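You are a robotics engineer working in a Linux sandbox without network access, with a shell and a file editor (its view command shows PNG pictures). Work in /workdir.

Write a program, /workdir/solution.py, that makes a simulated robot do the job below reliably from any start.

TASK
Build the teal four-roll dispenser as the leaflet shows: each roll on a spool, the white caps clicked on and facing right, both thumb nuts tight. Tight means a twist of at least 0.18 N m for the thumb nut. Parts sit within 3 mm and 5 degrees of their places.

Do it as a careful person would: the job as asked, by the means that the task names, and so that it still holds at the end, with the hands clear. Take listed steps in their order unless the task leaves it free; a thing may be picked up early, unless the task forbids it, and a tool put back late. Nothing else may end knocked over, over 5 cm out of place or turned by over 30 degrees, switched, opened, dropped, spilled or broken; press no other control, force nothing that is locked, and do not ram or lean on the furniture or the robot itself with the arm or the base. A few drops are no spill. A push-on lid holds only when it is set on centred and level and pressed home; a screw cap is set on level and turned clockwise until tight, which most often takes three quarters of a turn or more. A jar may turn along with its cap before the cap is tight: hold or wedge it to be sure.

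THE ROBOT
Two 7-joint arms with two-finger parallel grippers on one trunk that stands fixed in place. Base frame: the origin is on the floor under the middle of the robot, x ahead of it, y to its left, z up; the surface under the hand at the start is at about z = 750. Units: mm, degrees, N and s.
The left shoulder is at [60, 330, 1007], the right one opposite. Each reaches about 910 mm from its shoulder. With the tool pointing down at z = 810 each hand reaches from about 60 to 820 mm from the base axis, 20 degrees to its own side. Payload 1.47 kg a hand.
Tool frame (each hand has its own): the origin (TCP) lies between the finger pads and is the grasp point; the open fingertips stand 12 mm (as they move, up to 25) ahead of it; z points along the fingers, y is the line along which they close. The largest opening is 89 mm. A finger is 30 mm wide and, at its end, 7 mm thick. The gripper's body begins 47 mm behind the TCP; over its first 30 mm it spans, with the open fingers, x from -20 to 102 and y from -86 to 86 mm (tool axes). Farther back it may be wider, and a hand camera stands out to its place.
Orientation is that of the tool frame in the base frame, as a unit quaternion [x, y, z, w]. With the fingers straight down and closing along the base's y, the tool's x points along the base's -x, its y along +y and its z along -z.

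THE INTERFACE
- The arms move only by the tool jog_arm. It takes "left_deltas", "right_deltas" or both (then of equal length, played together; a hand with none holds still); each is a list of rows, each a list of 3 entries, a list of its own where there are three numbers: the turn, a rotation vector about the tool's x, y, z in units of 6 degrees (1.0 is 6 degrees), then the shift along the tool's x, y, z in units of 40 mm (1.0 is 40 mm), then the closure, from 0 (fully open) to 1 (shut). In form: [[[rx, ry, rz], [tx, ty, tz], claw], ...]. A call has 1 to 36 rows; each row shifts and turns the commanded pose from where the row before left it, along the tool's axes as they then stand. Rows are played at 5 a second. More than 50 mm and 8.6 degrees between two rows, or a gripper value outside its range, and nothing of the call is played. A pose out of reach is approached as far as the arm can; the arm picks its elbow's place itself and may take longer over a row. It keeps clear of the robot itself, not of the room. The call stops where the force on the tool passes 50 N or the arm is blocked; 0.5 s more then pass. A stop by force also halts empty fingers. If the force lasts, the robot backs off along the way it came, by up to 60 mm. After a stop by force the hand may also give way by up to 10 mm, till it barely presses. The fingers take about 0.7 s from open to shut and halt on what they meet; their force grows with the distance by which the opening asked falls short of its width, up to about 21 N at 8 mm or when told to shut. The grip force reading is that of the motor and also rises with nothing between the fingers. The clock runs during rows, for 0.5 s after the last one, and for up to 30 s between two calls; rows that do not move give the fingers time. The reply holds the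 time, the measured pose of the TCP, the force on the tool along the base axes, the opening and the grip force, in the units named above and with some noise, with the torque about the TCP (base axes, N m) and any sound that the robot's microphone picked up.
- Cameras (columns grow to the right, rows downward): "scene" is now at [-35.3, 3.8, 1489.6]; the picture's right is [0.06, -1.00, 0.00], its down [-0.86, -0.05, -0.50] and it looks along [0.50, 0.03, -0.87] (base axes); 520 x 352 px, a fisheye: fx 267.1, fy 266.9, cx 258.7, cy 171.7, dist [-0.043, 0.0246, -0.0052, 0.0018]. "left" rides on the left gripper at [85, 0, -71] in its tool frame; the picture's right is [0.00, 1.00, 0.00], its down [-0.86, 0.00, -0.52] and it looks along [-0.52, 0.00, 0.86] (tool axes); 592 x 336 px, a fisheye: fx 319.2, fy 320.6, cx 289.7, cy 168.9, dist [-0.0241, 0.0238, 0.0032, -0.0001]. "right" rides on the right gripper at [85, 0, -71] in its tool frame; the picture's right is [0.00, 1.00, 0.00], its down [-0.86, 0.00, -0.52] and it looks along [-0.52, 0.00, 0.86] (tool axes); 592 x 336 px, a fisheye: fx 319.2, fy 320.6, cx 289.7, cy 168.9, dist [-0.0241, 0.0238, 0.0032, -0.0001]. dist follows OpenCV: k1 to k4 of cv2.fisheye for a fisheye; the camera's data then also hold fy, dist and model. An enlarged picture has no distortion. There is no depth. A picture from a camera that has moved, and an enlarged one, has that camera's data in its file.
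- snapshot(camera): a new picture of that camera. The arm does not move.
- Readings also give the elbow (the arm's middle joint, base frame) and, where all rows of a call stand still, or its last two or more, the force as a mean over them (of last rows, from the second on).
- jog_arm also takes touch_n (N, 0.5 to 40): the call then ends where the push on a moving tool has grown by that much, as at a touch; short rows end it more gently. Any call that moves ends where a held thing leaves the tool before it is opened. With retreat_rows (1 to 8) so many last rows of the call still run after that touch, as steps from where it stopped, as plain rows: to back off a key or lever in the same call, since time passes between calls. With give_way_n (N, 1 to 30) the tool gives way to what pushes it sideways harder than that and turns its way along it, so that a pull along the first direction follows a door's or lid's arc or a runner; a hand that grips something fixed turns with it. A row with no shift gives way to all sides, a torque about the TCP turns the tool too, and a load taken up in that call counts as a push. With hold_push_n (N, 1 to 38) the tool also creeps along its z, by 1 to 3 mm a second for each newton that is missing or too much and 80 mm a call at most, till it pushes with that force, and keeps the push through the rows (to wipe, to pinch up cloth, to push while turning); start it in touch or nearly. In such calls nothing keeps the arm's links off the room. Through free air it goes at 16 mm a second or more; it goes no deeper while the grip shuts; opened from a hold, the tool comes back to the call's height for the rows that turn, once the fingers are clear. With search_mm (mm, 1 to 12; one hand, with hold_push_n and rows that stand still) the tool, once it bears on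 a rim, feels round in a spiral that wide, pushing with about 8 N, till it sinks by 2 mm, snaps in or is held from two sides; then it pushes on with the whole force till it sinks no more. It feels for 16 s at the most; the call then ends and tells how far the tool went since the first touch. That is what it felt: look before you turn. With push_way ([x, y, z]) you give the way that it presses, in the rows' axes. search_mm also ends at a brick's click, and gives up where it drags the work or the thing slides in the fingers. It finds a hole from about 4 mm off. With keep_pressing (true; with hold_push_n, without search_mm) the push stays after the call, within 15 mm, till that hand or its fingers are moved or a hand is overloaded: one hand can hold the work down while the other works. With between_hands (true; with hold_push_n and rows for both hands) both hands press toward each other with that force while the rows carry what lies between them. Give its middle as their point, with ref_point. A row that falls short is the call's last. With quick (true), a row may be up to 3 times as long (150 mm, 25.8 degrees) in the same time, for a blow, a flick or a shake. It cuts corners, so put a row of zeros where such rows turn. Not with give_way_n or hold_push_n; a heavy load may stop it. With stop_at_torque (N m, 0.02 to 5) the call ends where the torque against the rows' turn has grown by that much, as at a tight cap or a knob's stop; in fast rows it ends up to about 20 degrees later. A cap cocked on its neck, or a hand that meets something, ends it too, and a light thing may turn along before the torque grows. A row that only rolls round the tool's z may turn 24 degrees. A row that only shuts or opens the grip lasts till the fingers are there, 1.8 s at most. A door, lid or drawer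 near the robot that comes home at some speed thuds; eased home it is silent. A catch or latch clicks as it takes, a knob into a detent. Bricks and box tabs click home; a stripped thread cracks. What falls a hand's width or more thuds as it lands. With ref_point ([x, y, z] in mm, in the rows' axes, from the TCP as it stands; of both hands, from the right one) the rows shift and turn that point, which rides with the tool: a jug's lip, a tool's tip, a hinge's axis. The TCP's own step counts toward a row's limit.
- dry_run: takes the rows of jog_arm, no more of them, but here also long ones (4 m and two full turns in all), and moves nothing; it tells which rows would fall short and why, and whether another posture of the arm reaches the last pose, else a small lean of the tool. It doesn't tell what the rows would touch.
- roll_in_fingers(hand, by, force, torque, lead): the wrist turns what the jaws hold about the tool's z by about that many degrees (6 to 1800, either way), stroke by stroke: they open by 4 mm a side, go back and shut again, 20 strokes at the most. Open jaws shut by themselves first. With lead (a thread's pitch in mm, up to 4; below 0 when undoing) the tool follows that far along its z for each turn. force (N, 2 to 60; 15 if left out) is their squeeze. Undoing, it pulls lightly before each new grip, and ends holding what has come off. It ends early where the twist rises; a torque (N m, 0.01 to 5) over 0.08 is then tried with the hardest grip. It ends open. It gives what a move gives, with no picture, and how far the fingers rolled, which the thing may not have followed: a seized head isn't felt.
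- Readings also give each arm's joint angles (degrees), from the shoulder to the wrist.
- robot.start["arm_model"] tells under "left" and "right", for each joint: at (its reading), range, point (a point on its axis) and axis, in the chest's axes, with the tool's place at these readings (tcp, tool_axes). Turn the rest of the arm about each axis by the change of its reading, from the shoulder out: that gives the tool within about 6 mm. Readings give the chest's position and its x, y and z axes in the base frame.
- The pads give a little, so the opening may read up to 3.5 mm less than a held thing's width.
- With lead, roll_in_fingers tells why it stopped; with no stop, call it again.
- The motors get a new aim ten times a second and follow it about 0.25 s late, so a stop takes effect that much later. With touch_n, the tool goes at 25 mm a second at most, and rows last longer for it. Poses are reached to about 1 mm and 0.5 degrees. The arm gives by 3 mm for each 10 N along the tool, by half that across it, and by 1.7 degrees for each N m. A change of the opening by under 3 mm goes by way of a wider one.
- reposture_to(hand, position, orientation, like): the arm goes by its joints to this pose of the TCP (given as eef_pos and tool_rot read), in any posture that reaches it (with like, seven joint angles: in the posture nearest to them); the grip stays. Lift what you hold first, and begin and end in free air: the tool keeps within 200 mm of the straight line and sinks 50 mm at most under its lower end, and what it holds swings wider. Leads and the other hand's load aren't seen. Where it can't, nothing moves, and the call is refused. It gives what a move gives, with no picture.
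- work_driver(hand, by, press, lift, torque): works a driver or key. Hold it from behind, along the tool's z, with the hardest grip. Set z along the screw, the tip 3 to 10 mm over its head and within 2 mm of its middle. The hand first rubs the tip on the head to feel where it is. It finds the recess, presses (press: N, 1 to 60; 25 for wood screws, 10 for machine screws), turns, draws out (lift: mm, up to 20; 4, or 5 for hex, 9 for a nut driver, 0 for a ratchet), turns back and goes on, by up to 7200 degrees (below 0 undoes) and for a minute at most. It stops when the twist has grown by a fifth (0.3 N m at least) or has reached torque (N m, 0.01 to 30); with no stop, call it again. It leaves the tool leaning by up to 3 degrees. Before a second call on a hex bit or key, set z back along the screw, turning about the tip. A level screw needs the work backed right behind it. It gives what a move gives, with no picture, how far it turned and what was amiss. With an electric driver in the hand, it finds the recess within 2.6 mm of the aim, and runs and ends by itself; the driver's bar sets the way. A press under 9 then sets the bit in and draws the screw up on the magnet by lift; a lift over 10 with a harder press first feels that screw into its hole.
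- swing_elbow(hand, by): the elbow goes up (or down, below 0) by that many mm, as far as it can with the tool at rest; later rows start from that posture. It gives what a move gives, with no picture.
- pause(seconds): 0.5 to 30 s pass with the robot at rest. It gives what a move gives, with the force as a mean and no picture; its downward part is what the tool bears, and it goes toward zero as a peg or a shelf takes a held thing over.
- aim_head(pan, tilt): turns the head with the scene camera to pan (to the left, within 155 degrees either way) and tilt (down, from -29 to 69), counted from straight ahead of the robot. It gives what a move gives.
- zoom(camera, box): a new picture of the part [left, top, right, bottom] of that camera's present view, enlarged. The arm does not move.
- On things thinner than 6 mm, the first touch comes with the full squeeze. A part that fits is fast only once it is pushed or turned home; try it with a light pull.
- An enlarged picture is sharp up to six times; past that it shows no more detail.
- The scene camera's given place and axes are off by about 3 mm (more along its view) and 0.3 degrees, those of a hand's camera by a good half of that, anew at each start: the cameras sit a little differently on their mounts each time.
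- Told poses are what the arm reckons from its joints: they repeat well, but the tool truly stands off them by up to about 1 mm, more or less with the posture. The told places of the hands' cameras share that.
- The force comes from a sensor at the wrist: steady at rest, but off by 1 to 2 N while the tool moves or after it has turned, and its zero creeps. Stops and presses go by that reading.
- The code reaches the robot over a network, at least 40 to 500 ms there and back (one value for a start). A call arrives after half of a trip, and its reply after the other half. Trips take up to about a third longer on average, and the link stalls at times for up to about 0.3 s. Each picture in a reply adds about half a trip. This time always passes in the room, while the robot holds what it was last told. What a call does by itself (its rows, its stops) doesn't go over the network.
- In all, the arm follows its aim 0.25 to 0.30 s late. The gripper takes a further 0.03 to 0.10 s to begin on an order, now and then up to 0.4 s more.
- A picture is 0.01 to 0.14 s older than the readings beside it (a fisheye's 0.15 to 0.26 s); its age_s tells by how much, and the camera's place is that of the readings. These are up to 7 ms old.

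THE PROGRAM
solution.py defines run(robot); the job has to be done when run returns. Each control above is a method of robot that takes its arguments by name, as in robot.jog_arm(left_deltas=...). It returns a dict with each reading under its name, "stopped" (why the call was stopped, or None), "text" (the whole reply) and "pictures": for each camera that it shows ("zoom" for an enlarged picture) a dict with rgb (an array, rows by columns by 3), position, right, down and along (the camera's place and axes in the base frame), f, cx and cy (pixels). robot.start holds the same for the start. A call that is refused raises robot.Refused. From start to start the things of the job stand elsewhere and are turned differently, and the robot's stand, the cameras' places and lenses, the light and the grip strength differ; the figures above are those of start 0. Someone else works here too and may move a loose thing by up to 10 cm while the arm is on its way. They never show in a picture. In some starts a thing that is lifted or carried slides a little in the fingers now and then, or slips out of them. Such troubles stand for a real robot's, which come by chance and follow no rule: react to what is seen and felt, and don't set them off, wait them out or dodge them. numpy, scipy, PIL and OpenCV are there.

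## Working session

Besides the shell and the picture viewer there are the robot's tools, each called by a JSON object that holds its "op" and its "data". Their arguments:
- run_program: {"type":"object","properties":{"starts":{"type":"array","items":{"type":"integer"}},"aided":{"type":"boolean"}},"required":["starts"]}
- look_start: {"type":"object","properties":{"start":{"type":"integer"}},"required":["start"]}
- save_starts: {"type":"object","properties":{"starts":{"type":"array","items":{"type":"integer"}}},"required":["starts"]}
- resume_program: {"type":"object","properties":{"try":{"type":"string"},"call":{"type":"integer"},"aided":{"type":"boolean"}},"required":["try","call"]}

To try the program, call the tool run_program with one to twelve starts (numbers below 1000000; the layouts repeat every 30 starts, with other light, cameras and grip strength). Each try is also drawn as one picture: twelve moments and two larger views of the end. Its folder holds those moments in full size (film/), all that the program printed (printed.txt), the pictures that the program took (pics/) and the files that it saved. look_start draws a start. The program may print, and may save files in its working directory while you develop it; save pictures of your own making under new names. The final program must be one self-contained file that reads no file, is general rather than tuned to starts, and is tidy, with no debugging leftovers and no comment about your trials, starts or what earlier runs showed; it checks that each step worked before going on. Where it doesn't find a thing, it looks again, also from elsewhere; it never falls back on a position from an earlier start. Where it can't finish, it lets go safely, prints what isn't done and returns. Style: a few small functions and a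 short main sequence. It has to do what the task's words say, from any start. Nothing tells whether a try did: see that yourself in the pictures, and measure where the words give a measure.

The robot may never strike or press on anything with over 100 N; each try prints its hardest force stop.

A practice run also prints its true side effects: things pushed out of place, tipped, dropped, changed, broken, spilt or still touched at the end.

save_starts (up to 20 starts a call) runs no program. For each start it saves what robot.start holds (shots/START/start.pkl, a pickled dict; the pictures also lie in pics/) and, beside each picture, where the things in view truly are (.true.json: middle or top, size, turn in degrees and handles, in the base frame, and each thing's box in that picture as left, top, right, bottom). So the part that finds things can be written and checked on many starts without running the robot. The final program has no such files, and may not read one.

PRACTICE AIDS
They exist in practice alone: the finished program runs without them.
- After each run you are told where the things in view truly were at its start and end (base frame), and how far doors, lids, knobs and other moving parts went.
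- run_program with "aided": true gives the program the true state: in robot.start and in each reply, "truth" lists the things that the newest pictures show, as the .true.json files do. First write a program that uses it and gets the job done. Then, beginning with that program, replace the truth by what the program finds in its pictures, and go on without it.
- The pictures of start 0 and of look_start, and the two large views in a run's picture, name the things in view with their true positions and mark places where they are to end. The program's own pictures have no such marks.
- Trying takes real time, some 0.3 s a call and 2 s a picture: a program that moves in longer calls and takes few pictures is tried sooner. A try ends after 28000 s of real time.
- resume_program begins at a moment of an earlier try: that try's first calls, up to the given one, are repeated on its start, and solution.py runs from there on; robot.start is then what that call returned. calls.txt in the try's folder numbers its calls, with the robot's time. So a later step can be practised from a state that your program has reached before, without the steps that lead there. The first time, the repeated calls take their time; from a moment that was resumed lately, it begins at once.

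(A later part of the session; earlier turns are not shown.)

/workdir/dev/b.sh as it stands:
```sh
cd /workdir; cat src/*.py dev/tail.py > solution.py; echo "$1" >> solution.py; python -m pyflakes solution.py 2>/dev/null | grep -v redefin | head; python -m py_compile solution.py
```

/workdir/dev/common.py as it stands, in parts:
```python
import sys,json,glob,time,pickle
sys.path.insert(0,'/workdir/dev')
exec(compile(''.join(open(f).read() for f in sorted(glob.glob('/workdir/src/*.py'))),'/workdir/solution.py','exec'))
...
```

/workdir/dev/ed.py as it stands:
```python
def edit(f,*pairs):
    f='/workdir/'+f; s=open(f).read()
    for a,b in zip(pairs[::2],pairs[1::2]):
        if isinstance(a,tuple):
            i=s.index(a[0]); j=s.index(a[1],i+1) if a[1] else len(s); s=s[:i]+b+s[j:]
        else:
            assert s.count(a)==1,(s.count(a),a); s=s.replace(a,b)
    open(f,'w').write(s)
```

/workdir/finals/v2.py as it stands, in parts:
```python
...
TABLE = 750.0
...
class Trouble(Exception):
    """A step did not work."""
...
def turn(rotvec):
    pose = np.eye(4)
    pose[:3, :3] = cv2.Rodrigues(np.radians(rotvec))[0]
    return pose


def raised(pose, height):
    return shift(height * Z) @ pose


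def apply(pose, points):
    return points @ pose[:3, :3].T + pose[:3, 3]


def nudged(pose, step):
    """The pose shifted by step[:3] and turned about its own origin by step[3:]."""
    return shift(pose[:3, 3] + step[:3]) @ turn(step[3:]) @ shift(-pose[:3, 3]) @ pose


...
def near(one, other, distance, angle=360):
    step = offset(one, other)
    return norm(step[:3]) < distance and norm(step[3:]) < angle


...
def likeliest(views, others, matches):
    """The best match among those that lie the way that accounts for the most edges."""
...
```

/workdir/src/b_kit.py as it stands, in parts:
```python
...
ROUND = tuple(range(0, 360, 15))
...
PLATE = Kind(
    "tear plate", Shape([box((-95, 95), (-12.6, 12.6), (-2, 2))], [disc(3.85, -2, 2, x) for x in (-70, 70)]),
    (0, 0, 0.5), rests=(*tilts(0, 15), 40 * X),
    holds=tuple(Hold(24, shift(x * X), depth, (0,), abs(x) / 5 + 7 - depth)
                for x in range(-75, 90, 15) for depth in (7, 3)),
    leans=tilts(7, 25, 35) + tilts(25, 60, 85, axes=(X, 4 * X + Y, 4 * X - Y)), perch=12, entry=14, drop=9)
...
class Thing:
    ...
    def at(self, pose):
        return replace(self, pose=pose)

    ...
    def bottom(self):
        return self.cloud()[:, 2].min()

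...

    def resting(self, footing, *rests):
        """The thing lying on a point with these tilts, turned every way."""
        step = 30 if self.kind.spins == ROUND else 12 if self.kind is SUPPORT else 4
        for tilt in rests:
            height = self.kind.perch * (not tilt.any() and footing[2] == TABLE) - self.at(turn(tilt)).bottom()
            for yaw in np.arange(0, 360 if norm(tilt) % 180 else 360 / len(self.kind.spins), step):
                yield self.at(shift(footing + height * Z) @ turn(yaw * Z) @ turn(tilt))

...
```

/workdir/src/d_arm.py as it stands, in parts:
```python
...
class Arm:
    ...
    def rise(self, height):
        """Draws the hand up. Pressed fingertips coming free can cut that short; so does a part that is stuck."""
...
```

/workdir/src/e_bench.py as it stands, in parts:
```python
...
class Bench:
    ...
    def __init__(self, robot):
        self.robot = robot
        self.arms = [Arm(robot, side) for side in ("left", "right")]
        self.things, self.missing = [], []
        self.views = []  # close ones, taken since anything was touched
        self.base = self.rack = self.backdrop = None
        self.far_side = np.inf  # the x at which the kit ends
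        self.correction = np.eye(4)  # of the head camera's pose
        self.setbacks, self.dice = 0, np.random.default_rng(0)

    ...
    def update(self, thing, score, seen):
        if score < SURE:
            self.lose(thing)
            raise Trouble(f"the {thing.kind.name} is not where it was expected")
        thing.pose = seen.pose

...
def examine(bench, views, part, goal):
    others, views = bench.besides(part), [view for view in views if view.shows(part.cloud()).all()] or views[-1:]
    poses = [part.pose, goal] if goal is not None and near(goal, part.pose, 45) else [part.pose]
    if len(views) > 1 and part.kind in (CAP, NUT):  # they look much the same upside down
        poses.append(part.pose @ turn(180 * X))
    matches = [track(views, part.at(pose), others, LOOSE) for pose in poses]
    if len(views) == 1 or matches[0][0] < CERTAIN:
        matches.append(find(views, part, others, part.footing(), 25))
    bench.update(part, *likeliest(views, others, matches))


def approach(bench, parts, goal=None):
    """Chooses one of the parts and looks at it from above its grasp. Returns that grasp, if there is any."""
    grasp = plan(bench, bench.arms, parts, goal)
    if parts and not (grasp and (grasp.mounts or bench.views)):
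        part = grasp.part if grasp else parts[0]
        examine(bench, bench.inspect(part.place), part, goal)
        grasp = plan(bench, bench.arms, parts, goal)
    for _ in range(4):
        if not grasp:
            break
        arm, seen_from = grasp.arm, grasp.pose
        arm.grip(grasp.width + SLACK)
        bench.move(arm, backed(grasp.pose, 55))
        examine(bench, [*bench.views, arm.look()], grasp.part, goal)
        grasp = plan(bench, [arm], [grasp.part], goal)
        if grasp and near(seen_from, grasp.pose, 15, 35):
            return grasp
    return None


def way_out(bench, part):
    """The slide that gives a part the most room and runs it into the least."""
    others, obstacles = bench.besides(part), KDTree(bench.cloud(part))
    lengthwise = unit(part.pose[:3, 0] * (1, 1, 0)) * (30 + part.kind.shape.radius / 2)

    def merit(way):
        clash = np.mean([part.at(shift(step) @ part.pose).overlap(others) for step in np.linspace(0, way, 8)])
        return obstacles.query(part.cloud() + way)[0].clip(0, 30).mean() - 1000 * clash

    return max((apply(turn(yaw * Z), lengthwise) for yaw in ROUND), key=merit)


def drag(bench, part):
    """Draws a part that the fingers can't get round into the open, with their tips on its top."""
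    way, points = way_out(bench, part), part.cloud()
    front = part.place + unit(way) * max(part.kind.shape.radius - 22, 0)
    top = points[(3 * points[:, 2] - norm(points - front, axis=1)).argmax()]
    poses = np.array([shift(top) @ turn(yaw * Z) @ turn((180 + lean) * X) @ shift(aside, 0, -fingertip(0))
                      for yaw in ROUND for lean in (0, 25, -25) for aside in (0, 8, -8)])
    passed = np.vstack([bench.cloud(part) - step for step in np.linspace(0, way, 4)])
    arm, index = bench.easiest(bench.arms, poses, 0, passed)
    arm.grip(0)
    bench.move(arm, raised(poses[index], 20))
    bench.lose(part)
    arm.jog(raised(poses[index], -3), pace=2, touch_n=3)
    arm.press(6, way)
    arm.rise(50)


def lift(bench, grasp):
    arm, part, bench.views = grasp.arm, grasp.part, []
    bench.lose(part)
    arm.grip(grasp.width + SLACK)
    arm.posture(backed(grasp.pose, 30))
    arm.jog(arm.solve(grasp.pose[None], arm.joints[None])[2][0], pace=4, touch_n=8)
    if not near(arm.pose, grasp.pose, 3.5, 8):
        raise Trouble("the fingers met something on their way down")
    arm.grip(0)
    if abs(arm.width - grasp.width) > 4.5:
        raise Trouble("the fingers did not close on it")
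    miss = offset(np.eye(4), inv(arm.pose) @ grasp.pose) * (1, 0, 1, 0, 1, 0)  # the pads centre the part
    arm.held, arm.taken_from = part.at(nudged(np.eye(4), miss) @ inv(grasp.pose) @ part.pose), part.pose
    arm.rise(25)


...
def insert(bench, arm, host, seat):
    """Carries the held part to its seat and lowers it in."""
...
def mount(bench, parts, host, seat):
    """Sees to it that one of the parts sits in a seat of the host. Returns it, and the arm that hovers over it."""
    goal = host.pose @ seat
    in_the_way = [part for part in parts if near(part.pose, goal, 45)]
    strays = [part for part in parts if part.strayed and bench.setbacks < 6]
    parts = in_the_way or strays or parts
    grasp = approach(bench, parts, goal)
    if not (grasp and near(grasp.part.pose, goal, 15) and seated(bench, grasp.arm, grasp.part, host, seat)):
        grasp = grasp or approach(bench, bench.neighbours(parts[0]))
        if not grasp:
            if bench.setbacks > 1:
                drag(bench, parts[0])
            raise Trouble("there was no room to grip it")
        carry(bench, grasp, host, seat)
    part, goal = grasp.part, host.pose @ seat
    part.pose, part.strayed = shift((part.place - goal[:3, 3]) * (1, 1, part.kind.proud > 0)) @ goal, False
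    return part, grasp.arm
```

```bash
cd /workdir && cat > /tmp/e.py <<'EOF'
import sys; sys.path.insert(0,'/workdir/dev')
from ed import edit
edit('src/b_kit.py',
'''    def resting(self, footing, *rests):''','''    def settled(self):
        """The thing, laid flat on the table if it nearly lies so."""
        axis = self.pose[:3, 2] * np.sign(self.pose[2, 2])
        flat = nudged(self.pose, np.r_[0 * Z, np.degrees(np.cross(axis, Z))])
        flat = raised(flat, TABLE - self.at(flat).bottom())
        return self.at(flat) if near(flat, self.pose, 2.5, 10) else self

    def resting(self, footing, *rests):''')
edit('src/e_bench.py',
'''    bench.update(part, *likeliest(views, others, matches))
''','''    score, seen = likeliest(views, others, matches)
    bench.update(part, score, seen.settled() if part.strayed else seen)
''',
"if bench.setbacks > 1:\n                drag","if bench.setbacks % 3 == 2:\n                drag")
EOF
python /tmp/e.py; sh dev/b.sh "RESUME=('046_start1003',125); STOP=5; TRIES=8"
```

```text
(no output)
```

{"op": "resume_program", "data": {"try": "046_start1003", "call": 171, "aided": true}}

```text
start 1003: the program ran to its end; ended at 890 s after 238 calls; force stops 0; side effects: none; picture: runs/050_start1003/film.png
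truly, at the start (base frame, mm): reel support middle [762.0, -122.0, 785.0], turned 180.0 degrees; reel support middle [720.0, -122.0, 785.0], turned 180.0 degrees; reel support middle [678.0, -122.0, 785.0], turned 180.0 degrees; tape spool middle [640.0, 133.0, 771.0], turned 180.0 degrees; orange tape roll middle [725.0, 46.0, 759.0], turned -178.0 degrees; tape spool middle [570.0, 133.0, 771.0], turned -180.0 degrees; green tape roll middle [331.0, 126.0, 759.0], turned 169.0 degrees; tape spool middle [500.0, 133.0, 771.0], turned -180.0 degrees; cream tape roll middle [752.0, 143.0, 759.0], turned -118.0 degrees; tape spool middle [430.0, 133.0, 771.0], turned -180.0 degrees; blue tape roll middle [796.0, -41.0, 759.0], turned 115.0 degrees; tear plate middle [540.0, 80.0, 764.0], turned -180.0 degrees; spool cap middle [323.0, 43.0, 765.0], turned -180.0 degrees; spool cap middle [323.0, -27.0, 765.0], turned 180.0 degrees; spool cap middle [323.0, -97.0, 765.0], turned 180.0 degrees; spool cap middle [285.0, -195.0, 759.0], turned 147.0 degrees
truly, at the end (base frame, mm): reel support middle [492.0, -109.0, 787.0], turned -179.0 degrees; reel support middle [578.0, -109.0, 787.0], turned 180.0 degrees; reel support middle [535.0, -109.0, 787.0], turned -179.0 degrees; tape spool middle [640.0, 134.0, 771.0], turned 177.0 degrees; orange tape roll middle [725.0, 46.0, 759.0], turned -178.0 degrees; tape spool middle [570.0, 134.0, 771.0], turned 180.0 degrees; green tape roll middle [331.0, 126.0, 759.0], turned 169.0 degrees; tape spool middle [500.0, 134.0, 771.0], turned -180.0 degrees; cream tape roll middle [752.0, 143.0, 759.0], turned -118.0 degrees; tape spool middle [431.0, 134.0, 771.0], turned 104.0 degrees; blue tape roll middle [796.0, -41.0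, 759.0], turned 115.0 degrees; tear plate middle [480.0, 101.0, 752.0], turned -177.0 degrees; spool cap middle [323.0, 43.0, 765.0], turned -180.0 degrees; spool cap middle [323.0, -27.0, 765.0], turned 180.0 degrees; spool cap middle [323.0, -97.0, 765.0], turned 180.0 degrees; spool cap middle [285.0, -195.0, 759.0], turned 147.0 degrees
```

```bash
cd /workdir && cut -c1-200 runs/050_start1003/log.txt | grep -v "plan inf" | tail -n +8 | head -60; sh dev/b.sh "RESUME=('046_start1010',143); STOP=5; TRIES=8"
```

```text
tear plate: there was no room to grip it
c48 z10   see tear plate 0.57 [540.3  99.6 758.6] t43.1 moved [-0.3 -0.8 -0.2] ERR [ 1.3 -0.4 -1.4] t138
c48 z10 DRAG tear plate [540.3  99.6 758.6] [-77.9   0.2   0. ]
c53 z10    jog_ touch_n=3 [470.3  99.6 789.5] F [-0.1 -0.2  0. ] w 0.0
c54 z10    jog_ hold_push_n=6 [394.   99.  778.6] F [0.4 0.5 7. ] w 0.0
tear plate: there was no room to grip it
c71 z13 SEEK tear plate 0.77 [482 102 751] t3 ERR [ 1.5  0.5 -1.4] t180
c80 z15   see tear plate 0.76 [481.5 101.9 752. ] t0.0 moved [-0.1  0.4  1.4] ERR [1.5 0.9 0. ] t180
c80 z15   plan 55.5 left tear plate [397.5  98.6 773.9] z [-0.  0. -1.] cam [ 1.  0. -0.] w 24 RESCUE
c86 z16   see tear plate 0.76 [481.3 102.2 752. ] t0.0 moved [-0.2  0.3  0. ] ERR [1.3 1.2 0. ] t180
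c86 z16   plan 51.4 left tear plate [397.4  98.8 773.9] z [-0. -0. -1.] cam [ 1.  0. -0.] w 24 RESCUE
c88 z16    jog_ touch_n=8 [397.6  98.9 790.8] F [0.2 0.1 0.7] w 36.4 row 6: touch
tear plate: the fingers met something on their way down
c105 z19 SEEK tear plate 0.82 [482 102 752] t4 ERR [ 1.6  0.9 -0. ] t180
c114 z21   see tear plate 0.76 [481.1 101.9 752. ] t0.0 moved [-0.5  0.   0. ] ERR [1.1 0.9 0. ] t180
c114 z21   plan 50.4 right tear plate [397.2  98.  773.9] z [ 0. -0. -1.] cam [1. 0. 0.] w 24 RESCUE
c127 z22   see tear plate 0.76 [481.1 101.9 752. ] t0.0 moved [-0. -0.  0.] ERR [1.1 0.9 0. ] t180
c127 z22   plan 54.2 right tear plate [397.2  98.  773.9] z [ 0. -0. -1.] cam [1. 0. 0.] w 24 RESCUE
c129 z22    jog_ touch_n=8 [398.1  98.3 789.9] F [-0.4 -0.6  1.3] w 36.0 row 7: touch
tear plate: the fingers met something on their way down
c148 z25 SEEK tear plate 0.74 [481 102 751] t5 ERR [ 1.   1.1 -1.3] t180
c157 z27   see tear plate 0.82 [481.3 101.4 752. ] t0.0 moved [ 0.3 -0.7  1.3] ERR [1.3 0.4 0. ] t180
c157 z27   plan 51.6 left tear plate [397.4  98.1 773.9] z [-0.  0. -1.] cam [-1. -0.  0.] w 24 RESCUE
c162 z28   see tear plate 0.79 [481.2 100.8 752. ] t0.0 moved [-0.1 -0.7 -0. ] ERR [ 1.2 -0.2  0. ] t180
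c162 z28   plan 46.7 left tear plate [397.2  97.2 773.9] z [ 0.  0. -1.] cam [-1. -0. -0.] w 24 RESCUE
c164 z28    jog_ touch_n=8 [397.9  96.8 790.7] F [0.  0.2 0.7] w 35.7 row 6: touch
tear plate: the fingers met something on their way down
c181 z31 SEEK tear plate 0.75 [481 102 752] t6 ERR [ 1.3  0.6 -0.1] t180
c188 z33   see tear plate 0.76 [480.9 101.5 752. ] t0.0 moved [-0.4 -0.1  0.1] ERR [0.9 0.5 0. ] t180
c188 z33   plan 49.4 left tear plate [397.   98.  773.9] z [ 0. -0. -1.] cam [-1. -0. -0.] w 24 RESCUE
c193 z34   see tear plate 0.75 [481.4 100.6 752. ] t0.0 moved [ 0.5 -0.8 -0. ] ERR [ 1.4 -0.4  0. ] t180
c193 z34   plan 44.8 left tear plate [397.5  97.1 773.9] z [ 0. -0. -1.] cam [-1. -0. -0.] w 24 RESCUE
c195 z34    jog_ touch_n=8 [397.6  97.1 790.7] F [0.  0.5 0.4] w 35.7 row 6: touch
tear plate: the fingers met something on their way down
c211 z37 SEEK tear plate 0.80 [481 101 751] t4 ERR [ 1.1  0.3 -1.2] t180
c219 z39   see tear plate 0.76 [481.2 101.1 752. ] t0.0 moved [ 0.2 -0.2  1.2] ERR [1.2 0.1 0. ] t180
c219 z39   plan 48.6 left tear plate [397.3  97.6 773.9] z [-0. -0. -1.] cam [ 1.  0. -0.] w 24 RESCUE
c225 z40   see tear plate 0.76 [481.2 101.1 752. ] t0.0 moved [-0. -0.  0.] ERR [1.2 0.1 0. ] t180
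c225 z40   plan 50.4 left tear plate [397.3  97.6 773.9] z [-0. -0. -1.] cam [-1. -0.  0.] w 24 RESCUE
c228 z41   see tear plate 0.76 [481.3 100.5 752. ] t0.0 moved [ 0.  -0.6  0. ] ERR [ 1.3 -0.5  0. ] t180
c228 z41   plan 44.3 left tear plate [397.4  97.  773.9] z [ 0. -0. -1.] cam [1. 0. 0.] w 24 RESCUE
c231 z42   see tear plate 0.76 [481.2 101.1 752. ] t0.0 moved [-0.   0.6 -0. ] ERR [1.2 0.1 0. ] t180
c231 z42   plan 52.4 left tear plate [397.3  97.6 773.9] z [-0. -0. -1.] cam [ 1.  0. -0.] w 24 RESCUE
c233 z42    jog_ touch_n=8 [397.7  97.3 790.7] F [-0.2  0.3  1.1] w 36.4 row 6: touch
tear plate: the fingers met something on their way down
c233 z42 STEP clearing the hands t=882 cpu=287
Not done: tear plate
c238 z42 END t=890 cpu=287
```

{"op": "resume_program", "data": {"try": "046_start1010", "call": 191, "aided": true}}

```text
start 1010: the program ran to its end; ended at 580 s after 107 calls; force stops 0; side effects: none; picture: runs/051_start1010/film.png
truly, at the start (base frame, mm): reel support middle [762.0, -122.0, 785.0], turned 180.0 degrees; reel support middle [720.0, -122.0, 785.0], turned 180.0 degrees; reel support middle [678.0, -122.0, 785.0], turned 180.0 degrees; tape spool middle [640.0, 133.0, 771.0], turned 180.0 degrees; orange tape roll middle [679.0, 47.0, 759.0], turned -175.0 degrees; tape spool middle [570.0, 133.0, 771.0], turned -180.0 degrees; green tape roll middle [334.0, 115.0, 759.0], turned 176.0 degrees; tape spool middle [500.0, 133.0, 771.0], turned -180.0 degrees; cream tape roll middle [795.0, 107.0, 759.0], turned 55.0 degrees; tape spool middle [428.0, 174.0, 765.0], turned 127.0 degrees; blue tape roll middle [771.0, -22.0, 759.0], turned -157.0 degrees; tear plate middle [537.0, 68.0, 764.0], turned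 179.0 degrees; spool cap middle [323.0, 43.0, 765.0], turned -180.0 degrees; spool cap middle [323.0, -27.0, 765.0], turned 180.0 degrees; spool cap middle [323.0, -97.0, 765.0], turned 180.0 degrees; spool cap middle [323.0, -167.0, 765.0], turned -180.0 degrees
truly, at the end (base frame, mm): reel support middle [492.0, -109.0, 787.0], turned -179.0 degrees; reel support middle [578.0, -109.0, 787.0], turned -180.0 degrees; reel support middle [535.0, -109.0, 787.0], turned 180.0 degrees; tape spool middle [640.0, 133.0, 771.0], turned 180.0 degrees; orange tape roll middle [679.0, 47.0, 759.0], turned -175.0 degrees; tape spool middle [570.0, 133.0, 771.0], turned -180.0 degrees; green tape roll middle [334.0, 115.0, 759.0], turned 176.0 degrees; tape spool middle [500.0, 133.0, 771.0], turned -180.0 degrees; cream tape roll middle [795.0, 107.0, 759.0], turned 55.0 degrees; tape spool middle [428.0, 174.0, 765.0], turned 127.0 degrees; blue tape roll middle [771.0, -22.0, 759.0], turned -157.0 degrees; tear plate middle [534.0, -9.0, 807.0], turned -180.0 degrees; spool cap middle [323.0, 43.0, 765.0], turned -180.0 degrees; spool cap middle [323.0, -27.0, 765.0], turned 180.0 degrees; spool cap middle [323.0, -97.0, 765.0], turned 180.0 degrees; spool cap middle [323.0, -167.0, 765.0], turned -180.0 degrees
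```

```bash
cd /workdir && cut -c1-200 runs/051_start1010/log.txt | grep -v "plan inf" | tail -n +8 | head -60
```

```text
tear plate: there was no room to grip it
c45 z10   see tear plate 0.77 [534.2  18.3 754.7] t6.2 moved [0.3 0.8 2.7] ERR [-0.8 -0.7  2.7] t180
c45 z10 DRAG tear plate [534.2  18.3 754.7] [-77.9  -2.4   0. ]
c50 z10    jog_ touch_n=3 [461.7  26.3 778.5] F [-0.1  0.   0.2] w 0.0 row 12: touch
c51 z10    jog_ hold_push_n=6 [387.2  22.9 778.3] F [2.6 0.2 5.7] w 0.0
tear plate: there was no room to grip it
c68 z13 SEEK tear plate 0.83 [462  16 753] t8 ERR [ 1.9 -0.3  0.9] t180
c76 z15   see tear plate 0.71 [459.7  15.2 752. ] t0.0 moved [-2.3 -0.5 -0.9] ERR [-0.3 -0.8  0. ] t180
c76 z15   plan 45.2 left tear plate [399.7  13.  773.9] z [ 0. -0. -1.] cam [1. 0. 0.] w 24 
c82 z16   see tear plate 0.75 [459.7  15.4 752. ] t0.0 moved [0.  0.2 0. ] ERR [-0.3 -0.6  0. ] t180
c82 z16   plan 43.8 left tear plate [399.8  13.1 773.9] z [-0.  0. -1.] cam [-1. -0. -0.] w 24 
c87 z17   see tear plate 0.80 [460.2  16.5 752. ] t0.0 moved [ 0.5  1.1 -0. ] ERR [0.2 0.5 0. ] t180
c87 z17   plan 43.8 left tear plate [400.2  14.3 773.9] z [ 0. -0. -1.] cam [-1. -0. -0.] w 24 
c89 z17    jog_ touch_n=8 [400.3  13.9 774.7] F [-0.1  0.2  0. ] w 35.5
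c91 z17    jog_ touch_n=6 [399.8  14.5 799.5] F [-0.3 -0.2 -1.5] w 24.0
c96 z18   see tear plate 0.74 [537.   -9.3 841.7] t2.6 moved [ 2.1 -0.4  0.3] ERR [ 2.  -0.3 -0.3] t180
c96 z18   see base 0.76 [ 535.  -108.7  749.5] t0.1 moved [-0.3  0.8 -0. ] 
c96 z18   target [474.   -8.3 832. ]
c98 z18    jog_ touch_n=4 [475.   -8.2 842.4] F [ 2.4 -0.4 -2.2] w 24.0 row 11: touch
c99 z18    jog_ hold_push_n=5 [474.7  -9.  831.6] F [2.4 0.  0.7] w 24.0
c103 z19   see base 0.70 [ 535.  -108.8  749.4] t0.1 moved [ 0.  -0.2 -0.1] 
c103 z19   see tear plate 0.76 [533.9  -8.9 806.4] t0.1 moved [-0.9 -0.4  0.1] ERR [-0.1  0.1 -0.6] t180
c103 z19 STEP clearing the hands t=573 cpu=107
The dispenser is built.
c107 z19 END t=580 cpu=107
```

```bash
cd /workdir && cat > /tmp/e.py <<'EOF'
import sys; sys.path.insert(0,'/workdir/dev')
from ed import edit
edit('src/e_bench.py',
'''        if not grasp:
            if bench.setbacks % 3 == 2:
                drag(bench, parts[0])
            raise Trouble("there was no room to grip it")
''','''        part, bench.grabs = grasp.part if grasp else parts[0], bench.grabs + 1
        if bench.grabs % 3 == 0 and (part.kind is PLATE or part.bottom() < TABLE + 2):
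            drag(bench, part)
            raise Trouble(f"the {part.kind.name} had to be drawn into the open first")
''',
'''def lift(bench, grasp):
''','''def lift(bench, grasp):
    if not grasp:
        raise Trouble("there is no way to grip it")
''',
'''    arm.rise(25)
''','''    bench.grabs = 0
    arm.rise(25)
''',
'''        self.setbacks, self.dice =''','''        self.grabs = 0  # tries at gripping since a part was last lifted
        self.setbacks, self.dice =''',
"    return max((apply(turn(yaw * Z), lengthwise) for yaw in ROUND), key=merit)",
"    return max((apply(turn(yaw * Z), share * lengthwise) for yaw in ROUND for share in (0.5, 1, 1.3)), key=merit)",
"raised(poses[index], -3), pace=2","raised(poses[index], -10), pace=2")
EOF
python /tmp/e.py; sh dev/b.sh "RESUME=('046_start1003',125); STOP=5; TRIES=10"
```

```text
(no output)
```

{"op": "resume_program", "data": {"try": "046_start1003", "call": 171, "aided": true}}

```text
start 1003: the program ran to its end; ended at 666 s after 154 calls; force stops 0; side effects: none; picture: runs/052_start1003/film.png
truly, at the start (base frame, mm): reel support middle [762.0, -122.0, 785.0], turned 180.0 degrees; reel support middle [720.0, -122.0, 785.0], turned 180.0 degrees; reel support middle [678.0, -122.0, 785.0], turned 180.0 degrees; tape spool middle [640.0, 133.0, 771.0], turned 180.0 degrees; orange tape roll middle [725.0, 46.0, 759.0], turned -178.0 degrees; tape spool middle [570.0, 133.0, 771.0], turned -180.0 degrees; green tape roll middle [331.0, 126.0, 759.0], turned 169.0 degrees; tape spool middle [500.0, 133.0, 771.0], turned -180.0 degrees; cream tape roll middle [752.0, 143.0, 759.0], turned -118.0 degrees; tape spool middle [430.0, 133.0, 771.0], turned -180.0 degrees;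 blue tape roll middle [796.0, -41.0, 759.0], turned 115.0 degrees; tear plate middle [540.0, 80.0, 764.0], turned -180.0 degrees; spool cap middle [323.0, 43.0, 765.0], turned -180.0 degrees; spool cap middle [323.0, -27.0, 765.0], turned 180.0 degrees; spool cap middle [323.0, -97.0, 765.0], turned 180.0 degrees; spool cap middle [285.0, -195.0, 759.0], turned 147.0 degrees
truly, at the end (base frame, mm): reel support middle [492.0, -109.0, 787.0], turned -179.0 degrees; reel support middle [578.0, -109.0, 787.0], turned 180.0 degrees; reel support middle [535.0, -109.0, 787.0], turned -179.0 degrees; tape spool middle [640.0, 134.0, 771.0], turned 177.0 degrees; orange tape roll middle [725.0, 46.0, 759.0], turned -178.0 degrees; tape spool middle [573.0, 148.0, 774.0], turned -175.0 degrees; green tape roll middle [331.0, 126.0, 759.0], turned 169.0 degrees; tape spool middle [500.0, 141.0, 776.0], turned 180.0 degrees; cream tape roll middle [752.0, 143.0, 759.0], turned -118.0 degrees; tape spool middle [430.0, 134.0, 771.0], turned 94.0 degrees; blue tape roll middle [796.0, -41.0, 759.0], turned 115.0 degrees; tear plate middle [535.0, -9.0, 807.0], turned 180.0 degrees; spool cap middle [323.0, 43.0, 765.0], turned -180.0 degrees; spool cap middle [323.0, -27.0, 765.0], turned 180.0 degrees; spool cap middle [323.0, -97.0, 765.0], turned 180.0 degrees; spool cap middle [285.0, -195.0, 759.0], turned 147.0 degrees
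```

```bash
cd /workdir && cut -c1-200 runs/052_start1003/log.txt | grep -v "plan inf" | tail -n +8 | head -60
```

```text
tear plate: there is no way to grip it
c48 z10   see tear plate 0.61 [540.7  99.5 758.7] t43.0 moved [ 0.3 -0.6  0.1] ERR [ 1.7 -0.5 -1.3] t138
c48 z10 DRAG tear plate [540.7  99.5 758.7] [-77.9   0.3   0. ]
c53 z10    jog_ touch_n=3 [471.2 100.4 781.6] F [-0.2  0.   0.4] w 0.0
c54 z10    jog_ hold_push_n=6 [394.9 100.  778.6] F [ 1.5 -0.1  4.9] w 0.0
tear plate: the tear plate had to be drawn into the open first
c71 z13 SEEK tear plate 0.78 [474 102 751] t2 
c80 z15   see tear plate 0.76 [473.7 102.3 752. ] t0.0 moved [-0.1  0.4  1.5] 
c80 z15   plan 32.1 left tear plate [389.7  99.2 773.9] z [-0.  0. -1.] cam [ 1.  0. -0.] w 24 RESCUE
c86 z16   see tear plate 0.76 [473.5 102.5 752. ] t0.0 moved [-0.2  0.3  0. ] 
c86 z16   plan 31.2 left tear plate [389.5  99.2 773.9] z [-0. -0. -1.] cam [ 1.  0. -0.] w 24 RESCUE
c88 z16    jog_ touch_n=8 [390.   99.2 775. ] F [-0.2 -0.2  0.6] w 36.4
c90 z16    jog_ touch_n=6 [389.2  99.  799.6] F [ 0.  -0.2 -1.5] w 24.1
c96 z16    jog_ touch_n=4 [642.7  64.1 777.1] F [ 0.2  0.  -0.2] w 24.1 row 9: touch
tear plate: the tear plate had to be set down first
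c114 z19 SEEK tear plate 0.86 [686  -7 759] t8 ERR [1.7 1.  1.1] t176
c114 z19   weak spool 0.21 [573.3 132.8 775.8]
c123 z21 SEEK spool 0.84 [574 153 776] t50 
c123 z21   plan 36.7 left tear plate [687.5  -4.4 780.7] z [-0.1 -0.1 -1. ] cam [ 0.5 -0.9  0.1] w 24 
c130 z22   see tear plate 0.77 [685.5  -6.9 758.5] t5.1 moved [-0.3  0.1 -0.6] ERR [1.5 1.1 0.5] t176
c130 z22   plan 33.1 left tear plate [693.4 -18.3 777.3] z [-0.  -0.1 -1. ] cam [-0.5  0.9 -0.1] w 24 
c133 z23   see tear plate 0.75 [684.2  -7.2 759.2] t4.3 moved [-1.2 -0.3  0.7] ERR [0.2 0.8 1.2] t176
c133 z23   plan 32.3 left tear plate [691.9 -18.9 777.9] z [-0.  -0.1 -1. ] cam [-0.5  0.9 -0.1] w 24 
c135 z23    jog_ touch_n=8 [691.8 -18.5 777.9] F [ 0.1 -0.1  0. ] w 36.0
c137 z23    jog_ touch_n=6 [692.6 -17.9 803.4] F [ 0.2  0.  -1.4] w 24.1
c144 z24   see tear plate 0.75 [534.7  -8.4 840.4] t0.7 moved [ 0.1 -0.2 -1.2] ERR [-0.3 -0.4 -0.6] t180
c144 z24   see base 0.72 [ 535.1 -109.1  750.2] t0.1 moved [ 0.5 -1.2  0.6] 
c144 z24   target [550.2  -9.1 826.5]
c146 z24    jog_ touch_n=4 [550.4  -9.  829.9] F [-0.3 -0.1  0.2] w 24.1 row 17: touch
c150 z25   see base 0.72 [ 534.8 -109.   750.4] t0.0 moved [-0.3  0.1  0.2] 
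c150 z25   see tear plate 0.67 [535.7  -9.1 807. ] t0.1 moved [ 0.3 -0.1 -0.2] ERR [ 0.7 -0.1 -0. ] t180
c150 z25 STEP clearing the hands t=658 cpu=133
The dispenser is built.
c154 z25 END t=666 cpu=133
```

```bash
cd /workdir && sh dev/b.sh "SKIP=('support',); STOP=2; DROPS=('plate',); TRIES=12"
```

```text
(no output)
```

{"op": "run_program", "data": {"starts": [1000,1001,1002,1004,1006,1007,1009,1011], "aided": true}}

```text
start 1000: the program ran to its end; ended at 316 s after 123 calls; force stops 0; side effects: none; picture: runs/053_start1000/film.png
truly, at the start (base frame, mm): reel support middle [762.0, -122.0, 785.0], turned 180.0 degrees; reel support middle [720.0, -122.0, 785.0], turned 180.0 degrees; reel support middle [678.0, -122.0, 785.0], turned 180.0 degrees; tape spool middle [640.0, 133.0, 771.0], turned 180.0 degrees; orange tape roll middle [687.0, 29.0, 759.0], turned 155.0 degrees; tape spool middle [570.0, 133.0, 771.0], turned 180.0 degrees; green tape roll middle [321.0, 125.0, 759.0], turned -146.0 degrees; tape spool middle [500.0, 133.0, 771.0], turned 180.0 degrees; cream tape roll middle [744.0, 139.0, 759.0], turned 133.0 degrees; tape spool middle [430.0, 133.0, 771.0], turned 180.0 degrees; blue tape roll middle [782.0, 17.0, 759.0], turned -41.0 degrees; tear plate middle [534.0, 72.0, 764.0], turned -176.0 degrees; spool cap middle [323.0, 43.0, 765.0], turned 180.0 degrees; spool cap middle [323.0, -27.0, 765.0], turned 180.0 degrees; spool cap middle [323.0, -97.0, 765.0], turned 180.0 degrees; spool cap middle [326.0, -198.0, 761.0], turned 74.0 degrees
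truly, at the end (base frame, mm): reel support middle [762.0, -122.0, 785.0], turned 180.0 degrees; reel support middle [720.0, -122.0, 785.0], turned 180.0 degrees; reel support middle [678.0, -122.0, 785.0], turned 180.0 degrees; tape spool middle [640.0, 133.0, 771.0], turned 180.0 degrees; orange tape roll middle [687.0, 29.0, 759.0], turned 155.0 degrees; tape spool middle [570.0, 133.0, 771.0], turned 180.0 degrees; green tape roll middle [321.0, 125.0, 759.0], turned -146.0 degrees; tape spool middle [500.0, 133.0, 771.0], turned 180.0 degrees; cream tape roll middle [744.0, 139.0, 759.0], turned 133.0 degrees; tape spool middle [430.0, 133.0, 771.0], turned 180.0 degrees; blue tape roll middle [782.0, 17.0, 759.0], turned -41.0 degrees; tear plate middle [535.0, -9.0, 807.0], turned 0.0 degrees; spool cap middle [323.0, 43.0, 765.0], turned 180.0 degrees; spool cap middle [323.0, -27.0, 765.0], turned 180.0 degrees; spool cap middle [323.0, -97.0, 765.0], turned 180.0 degrees; spool cap middle [326.0, -198.0, 761.0], turned 74.0 degrees

start 1001: the program ran to its end; ended at 536 s after 261 calls; force stops 0; side effects: none; picture: runs/053_start1001/film.png
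truly, at the start (base frame, mm): reel support middle [762.0, -172.0, 785.0], turned 180.0 degrees; reel support middle [720.0, -172.0, 785.0], turned 180.0 degrees; reel support middle [678.0, -172.0, 785.0], turned 180.0 degrees; tape spool middle [641.0, 126.0, 765.0], turned 158.0 degrees; orange tape roll middle [699.0, -84.0, 759.0], turned 91.0 degrees; tape spool middle [570.0, 83.0, 771.0], turned 180.0 degrees; green tape roll middle [338.0, 83.0, 759.0], turned -177.0 degrees; tape spool middle [500.0, 83.0, 771.0], turned 180.0 degrees; cream tape roll middle [813.0, 73.0, 759.0], turned -96.0 degrees; tape spool middle [430.0, 83.0, 771.0], turned 180.0 degrees; blue tape roll middle [796.0, -27.0, 759.0], turned -6.0 degrees; tear plate middle [501.0, 21.0, 764.0], turned -177.0 degrees; spool cap middle [323.0, -7.0, 765.0], turned 180.0 degrees; spool cap middle [323.0, -77.0, 765.0], turned 180.0 degrees; spool cap middle [323.0, -147.0, 765.0], turned 180.0 degrees; spool cap middle [312.0, -246.0, 761.0], turned -32.0 degrees
truly, at the end (base frame, mm): reel support middle [762.0, -172.0, 785.0], turned 180.0 degrees; reel support middle [720.0, -172.0, 785.0], turned 180.0 degrees; reel support middle [678.0, -172.0, 785.0], turned 180.0 degrees; tape spool middle [641.0, 126.0, 765.0], turned 158.0 degrees; orange tape roll middle [699.0, -84.0, 759.0], turned 91.0 degrees; tape spool middle [570.0, 83.0, 771.0], turned 180.0 degrees; green tape roll middle [338.0, 83.0, 759.0], turned -177.0 degrees; tape spool middle [500.0, 83.0, 771.0], turned 180.0 degrees; cream tape roll middle [813.0, 73.0, 759.0], turned -96.0 degrees; tape spool middle [430.0, 83.0, 771.0], turned 180.0 degrees; blue tape roll middle [796.0, -27.0, 759.0], turned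 -6.0 degrees; tear plate middle [528.0, -30.0, 752.0], turned -179.0 degrees; spool cap middle [323.0, -7.0, 765.0], turned 180.0 degrees; spool cap middle [323.0, -77.0, 765.0], turned 180.0 degrees; spool cap middle [323.0, -147.0, 765.0], turned 180.0 degrees; spool cap middle [312.0, -246.0, 761.0], turned -32.0 degrees

start 1002: the program ran to its end; ended at 217 s after 89 calls; force stops 0; side effects: none; picture: runs/053_start1002/film.png
truly, at the start (base frame, mm): reel support middle [762.0, -122.0, 785.0], turned 180.0 degrees; reel support middle [720.0, -122.0, 785.0], turned 180.0 degrees; reel support middle [678.0, -122.0, 785.0], turned 180.0 degrees; tape spool middle [646.0, 165.0, 766.0], turned -123.0 degrees; orange tape roll middle [691.0, 54.0, 759.0], turned -172.0 degrees; tape spool middle [570.0, 133.0, 771.0], turned 180.0 degrees; green tape roll middle [327.0, 156.0, 759.0], turned 92.0 degrees; tape spool middle [500.0, 133.0, 771.0], turned 180.0 degrees; cream tape roll middle [789.0, 137.0, 759.0], turned 146.0 degrees; tape spool middle [412.0, 156.0, 767.0], turned -83.0 degrees; blue tape roll middle [793.0, 2.0, 759.0], turned -136.0 degrees; tear plate middle [538.0, 76.0, 764.0], turned -177.0 degrees; spool cap middle [323.0, 43.0, 765.0], turned 180.0 degrees; spool cap middle [323.0, -27.0, 765.0], turned 180.0 degrees; spool cap middle [323.0, -97.0, 765.0], turned 180.0 degrees; spool cap middle [315.0, -208.0, 760.0], turned 108.0 degrees
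truly, at the end (base frame, mm): reel support middle [762.0, -122.0, 785.0], turned 180.0 degrees; reel support middle [720.0, -122.0, 785.0], turned 180.0 degrees; reel support middle [678.0, -122.0, 785.0], turned 180.0 degrees; tape spool middle [646.0, 165.0, 766.0], turned -123.0 degrees; orange tape roll middle [691.0, 54.0, 759.0], turned -172.0 degrees; tape spool middle [570.0, 133.0, 771.0], turned 180.0 degrees; green tape roll middle [327.0, 156.0, 759.0], turned 92.0 degrees; tape spool middle [500.0, 133.0, 771.0], turned 180.0 degrees; cream tape roll middle [789.0, 137.0, 759.0], turned 146.0 degrees; tape spool middle [412.0, 156.0, 767.0], turned -83.0 degrees; blue tape roll middle [793.0, 2.0, 759.0], turned -136.0 degrees; tear plate middle [536.0, -9.0, 807.0], turned -180.0 degrees; spool cap middle [323.0, 43.0, 765.0], turned 180.0 degrees; spool cap middle [323.0, -27.0, 765.0], turned 180.0 degrees; spool cap middle [323.0, -97.0, 765.0], turned 180.0 degrees; spool cap middle [315.0, -208.0, 760.0], turned 108.0 degrees

start 1004: the program ran to its end; ended at 192 s after 89 calls; force stops 0; side effects: none; picture: runs/053_start1004/film.png
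truly, at the start (base frame, mm): reel support middle [762.0, -222.0, 785.0], turned 180.0 degrees; reel support middle [720.0, -222.0, 785.0], turned 180.0 degrees; reel support middle [678.0, -222.0, 785.0], turned 180.0 degrees; tape spool middle [640.0, 33.0, 771.0], turned 180.0 degrees; orange tape roll middle [697.0, -79.0, 759.0], turned -170.0 degrees; tape spool middle [570.0, 33.0, 771.0], turned 180.0 degrees; green tape roll middle [336.0, 24.0, 759.0], turned 35.0 degrees; tape spool middle [503.0, 9.0, 767.0], turned -79.0 degrees; cream tape roll middle [790.0, 31.0, 759.0], turned 120.0 degrees; tape spool middle [426.0, 64.0, 766.0], turned -42.0 degrees; blue tape roll middle [806.0, -87.0, 759.0], turned 146.0 degrees; tear plate middle [535.0, -39.0, 764.0], turned 180.0 degrees; spool cap middle [323.0, -57.0, 765.0], turned 180.0 degrees; spool cap middle [323.0, -127.0, 765.0], turned 180.0 degrees; spool cap middle [323.0, -197.0, 765.0], turned 180.0 degrees; spool cap middle [315.0, -296.0, 761.0], turned -97.0 degrees
truly, at the end (base frame, mm): reel support middle [762.0, -222.0, 785.0], turned 180.0 degrees; reel support middle [720.0, -222.0, 785.0], turned 180.0 degrees; reel support middle [678.0, -222.0, 785.0], turned 180.0 degrees; tape spool middle [640.0, 33.0, 771.0], turned 180.0 degrees; orange tape roll middle [697.0, -79.0, 759.0], turned -170.0 degrees; tape spool middle [570.0, 33.0, 771.0], turned 180.0 degrees; green tape roll middle [336.0, 24.0, 759.0], turned 35.0 degrees; tape spool middle [503.0, 9.0, 767.0], turned -79.0 degrees; cream tape roll middle [790.0, 31.0, 759.0], turned 120.0 degrees; tape spool middle [426.0, 64.0, 766.0], turned -42.0 degrees; blue tape roll middle [806.0, -87.0, 759.0], turned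 146.0 degrees; tear plate middle [536.0, -109.0, 807.0], turned 180.0 degrees; spool cap middle [323.0, -57.0, 765.0], turned 180.0 degrees; spool cap middle [323.0, -127.0, 765.0], turned 180.0 degrees; spool cap middle [323.0, -197.0, 765.0], turned 180.0 degrees; spool cap middle [315.0, -296.0, 761.0], turned -97.0 degrees

start 1006: the program ran to its end; ended at 298 s after 135 calls; force stops 0; side effects: none; picture: runs/053_start1006/film.png
truly, at the start (base frame, mm): reel support middle [762.0, -172.0, 785.0], turned 180.0 degrees; reel support middle [720.0, -172.0, 785.0], turned 180.0 degrees; reel support middle [678.0, -172.0, 785.0], turned 180.0 degrees; tape spool middle [640.0, 83.0, 771.0], turned 180.0 degrees; orange tape roll middle [716.0, -77.0, 759.0], turned 180.0 degrees; tape spool middle [570.0, 83.0, 771.0], turned -180.0 degrees; green tape roll middle [309.0, 81.0, 759.0], turned 124.0 degrees; tape spool middle [500.0, 83.0, 771.0], turned -180.0 degrees; cream tape roll middle [722.0, 31.0, 759.0], turned 119.0 degrees; tape spool middle [415.0, 107.0, 767.0], turned 165.0 degrees; blue tape roll middle [798.0, -75.0, 759.0], turned 100.0 degrees; tear plate middle [518.0, 21.0, 764.0], turned -179.0 degrees; spool cap middle [323.0, -7.0, 765.0], turned -180.0 degrees; spool cap middle [323.0, -77.0, 765.0], turned 180.0 degrees; spool cap middle [323.0, -147.0, 765.0], turned 180.0 degrees; spool cap middle [323.0, -217.0, 765.0], turned -180.0 degrees
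truly, at the end (base frame, mm): reel support middle [762.0, -172.0, 785.0], turned 180.0 degrees; reel support middle [720.0, -172.0, 785.0], turned 180.0 degrees; reel support middle [678.0, -172.0, 785.0], turned 180.0 degrees; tape spool middle [640.0, 83.0, 771.0], turned 180.0 degrees; orange tape roll middle [716.0, -77.0, 759.0], turned 180.0 degrees; tape spool middle [570.0, 83.0, 771.0], turned -180.0 degrees; green tape roll middle [309.0, 81.0, 759.0], turned 124.0 degrees; tape spool middle [500.0, 83.0, 771.0], turned -180.0 degrees; cream tape roll middle [722.0, 31.0, 759.0], turned 119.0 degrees; tape spool middle [415.0, 107.0, 767.0], turned 165.0 degrees; blue tape roll middle [798.0, -75.0, 759.0], turned 100.0 degrees; tear plate middle [536.0, -58.0, 807.0], turned 0.0 degrees; spool cap middle [323.0, -7.0, 765.0], turned -180.0 degrees; spool cap middle [324.0, -77.0, 765.0], turned 173.0 degrees; spool cap middle [323.0, -147.0, 765.0], turned 180.0 degrees; spool cap middle [323.0, -217.0, 765.0], turned -180.0 degrees

start 1007: the program ran to its end; ended at 879 s after 344 calls; force stops 0; side effects: none; picture: runs/053_start1007/film.png
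truly, at the start (base frame, mm): reel support middle [762.0, -122.0, 785.0], turned 180.0 degrees; reel support middle [720.0, -122.0, 785.0], turned 180.0 degrees; reel support middle [678.0, -122.0, 785.0], turned 180.0 degrees; tape spool middle [668.0, 107.0, 766.0], turned -159.0 degrees; orange tape roll middle [693.0, 5.0, 759.0], turned 180.0 degrees; tape spool middle [570.0, 177.0, 765.0], turned -108.0 degrees; green tape roll middle [347.0, 124.0, 759.0], turned -109.0 degrees; tape spool middle [500.0, 133.0, 771.0], turned 180.0 degrees; cream tape roll middle [791.0, 171.0, 759.0], turned 36.0 degrees; tape spool middle [430.0, 133.0, 771.0], turned 180.0 degrees; blue tape roll middle [771.0, -11.0, 759.0], turned -88.0 degrees; tear plate middle [535.0, 61.0, 764.0], turned 180.0 degrees; spool cap middle [323.0, 43.0, 765.0], turned 180.0 degrees; spool cap middle [323.0, -27.0, 765.0], turned 180.0 degrees; spool cap middle [323.0, -97.0, 765.0], turned 180.0 degrees; spool cap middle [336.0, -202.0, 760.0], turned -173.0 degrees
truly, at the end (base frame, mm): reel support middle [762.0, -122.0, 785.0], turned 180.0 degrees; reel support middle [720.0, -122.0, 785.0], turned 180.0 degrees; reel support middle [678.0, -122.0, 785.0], turned 180.0 degrees; tape spool middle [668.0, 107.0, 766.0], turned -159.0 degrees; orange tape roll middle [693.0, 5.0, 759.0], turned 180.0 degrees; tape spool middle [570.0, 177.0, 765.0], turned -108.0 degrees; green tape roll middle [347.0, 124.0, 759.0], turned -109.0 degrees; tape spool middle [500.0, 133.0, 771.0], turned 180.0 degrees; cream tape roll middle [791.0, 171.0, 759.0], turned 36.0 degrees; tape spool middle [430.0, 133.0, 771.0], turned 180.0 degrees; blue tape roll middle [771.0, -11.0, 759.0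], turned -88.0 degrees; tear plate middle [517.0, 20.0, 752.0], turned -180.0 degrees; spool cap middle [323.0, 43.0, 765.0], turned 180.0 degrees; spool cap middle [323.0, -27.0, 765.0], turned 180.0 degrees; spool cap middle [323.0, -97.0, 765.0], turned 180.0 degrees; spool cap middle [336.0, -202.0, 760.0], turned -173.0 degrees

start 1009: the program ran to its end; ended at 195 s after 85 calls; force stops 0; side effects: none; picture: runs/053_start1009/film.png
truly, at the start (base frame, mm): reel support middle [762.0, -122.0, 785.0], turned 180.0 degrees; reel support middle [720.0, -122.0, 785.0], turned 180.0 degrees; reel support middle [678.0, -122.0, 785.0], turned 180.0 degrees; tape spool middle [640.0, 133.0, 771.0], turned 180.0 degrees; orange tape roll middle [679.0, 25.0, 759.0], turned -179.0 degrees; tape spool middle [570.0, 133.0, 771.0], turned -180.0 degrees; green tape roll middle [354.0, 144.0, 759.0], turned 98.0 degrees; tape spool middle [500.0, 133.0, 771.0], turned -180.0 degrees; cream tape roll middle [775.0, 93.0, 759.0], turned -105.0 degrees; tape spool middle [430.0, 133.0, 771.0], turned -180.0 degrees; blue tape roll middle [769.0, -4.0, 759.0], turned 118.0 degrees; tear plate middle [535.0, 61.0, 764.0], turned 180.0 degrees; spool cap middle [323.0, 43.0, 765.0], turned -180.0 degrees; spool cap middle [323.0, -27.0, 765.0], turned 180.0 degrees; spool cap middle [323.0, -97.0, 765.0], turned 180.0 degrees; spool cap middle [317.0, -200.0, 760.0], turned -164.0 degrees
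truly, at the end (base frame, mm): reel support middle [762.0, -122.0, 785.0], turned 180.0 degrees; reel support middle [720.0, -122.0, 785.0], turned 180.0 degrees; reel support middle [678.0, -122.0, 785.0], turned 180.0 degrees; tape spool middle [640.0, 133.0, 771.0], turned 180.0 degrees; orange tape roll middle [679.0, 25.0, 759.0], turned -179.0 degrees; tape spool middle [570.0, 133.0, 771.0], turned -180.0 degrees; green tape roll middle [354.0, 144.0, 759.0], turned 98.0 degrees; tape spool middle [500.0, 133.0, 771.0], turned -180.0 degrees; cream tape roll middle [775.0, 93.0, 759.0], turned -105.0 degrees; tape spool middle [430.0, 133.0, 771.0], turned -180.0 degrees; blue tape roll middle [769.0, -4.0, 759.0], turned 118.0 degrees; tear plate middle [536.0, -10.0, 807.0], turned -180.0 degrees; spool cap middle [323.0, 43.0, 765.0], turned -180.0 degrees; spool cap middle [323.0, -27.0, 765.0], turned 180.0 degrees; spool cap middle [323.0, -97.0, 765.0], turned 180.0 degrees; spool cap middle [317.0, -200.0, 760.0], turned -164.0 degrees

start 1011: the program ran to its end; ended at 192 s after 85 calls; force stops 0; side effects: none; picture: runs/053_start1011/film.png
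truly, at the start (base frame, mm): reel support middle [762.0, -122.0, 785.0], turned 180.0 degrees; reel support middle [720.0, -122.0, 785.0], turned 180.0 degrees; reel support middle [678.0, -122.0, 785.0], turned 180.0 degrees; tape spool middle [640.0, 133.0, 771.0], turned 180.0 degrees; orange tape roll middle [687.0, 51.0, 759.0], turned -173.0 degrees; tape spool middle [570.0, 133.0, 771.0], turned -180.0 degrees; green tape roll middle [332.0, 131.0, 759.0], turned -156.0 degrees; tape spool middle [500.0, 133.0, 771.0], turned -180.0 degrees; cream tape roll middle [768.0, 146.0, 759.0], turned -97.0 degrees; tape spool middle [430.0, 133.0, 771.0], turned -180.0 degrees; blue tape roll middle [780.0, 22.0, 759.0], turned -80.0 degrees; tear plate middle [535.0, 69.0, 764.0], turned 176.0 degrees; spool cap middle [323.0, 43.0, 765.0], turned -180.0 degrees; spool cap middle [323.0, -27.0, 765.0], turned 180.0 degrees; spool cap middle [323.0, -97.0, 765.0], turned 180.0 degrees; spool cap middle [323.0, -167.0, 765.0], turned -180.0 degrees
truly, at the end (base frame, mm): reel support middle [762.0, -122.0, 785.0], turned 180.0 degrees; reel support middle [720.0, -122.0, 785.0], turned 180.0 degrees; reel support middle [678.0, -122.0, 785.0], turned 180.0 degrees; tape spool middle [640.0, 133.0, 771.0], turned 180.0 degrees; orange tape roll middle [687.0, 51.0, 759.0], turned -173.0 degrees; tape spool middle [570.0, 133.0, 771.0], turned -180.0 degrees; green tape roll middle [332.0, 131.0, 759.0], turned -156.0 degrees; tape spool middle [500.0, 133.0, 771.0], turned -180.0 degrees; cream tape roll middle [768.0, 146.0, 759.0], turned -97.0 degrees; tape spool middle [430.0, 133.0, 771.0], turned -180.0 degrees; blue tape roll middle [780.0, 22.0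, 759.0], turned -80.0 degrees; tear plate middle [536.0, -9.0, 807.0], turned -180.0 degrees; spool cap middle [323.0, 43.0, 765.0], turned -180.0 degrees; spool cap middle [323.0, -27.0, 765.0], turned 180.0 degrees; spool cap middle [323.0, -97.0, 765.0], turned 180.0 degrees; spool cap middle [323.0, -167.0, 765.0], turned -180.0 degrees
```

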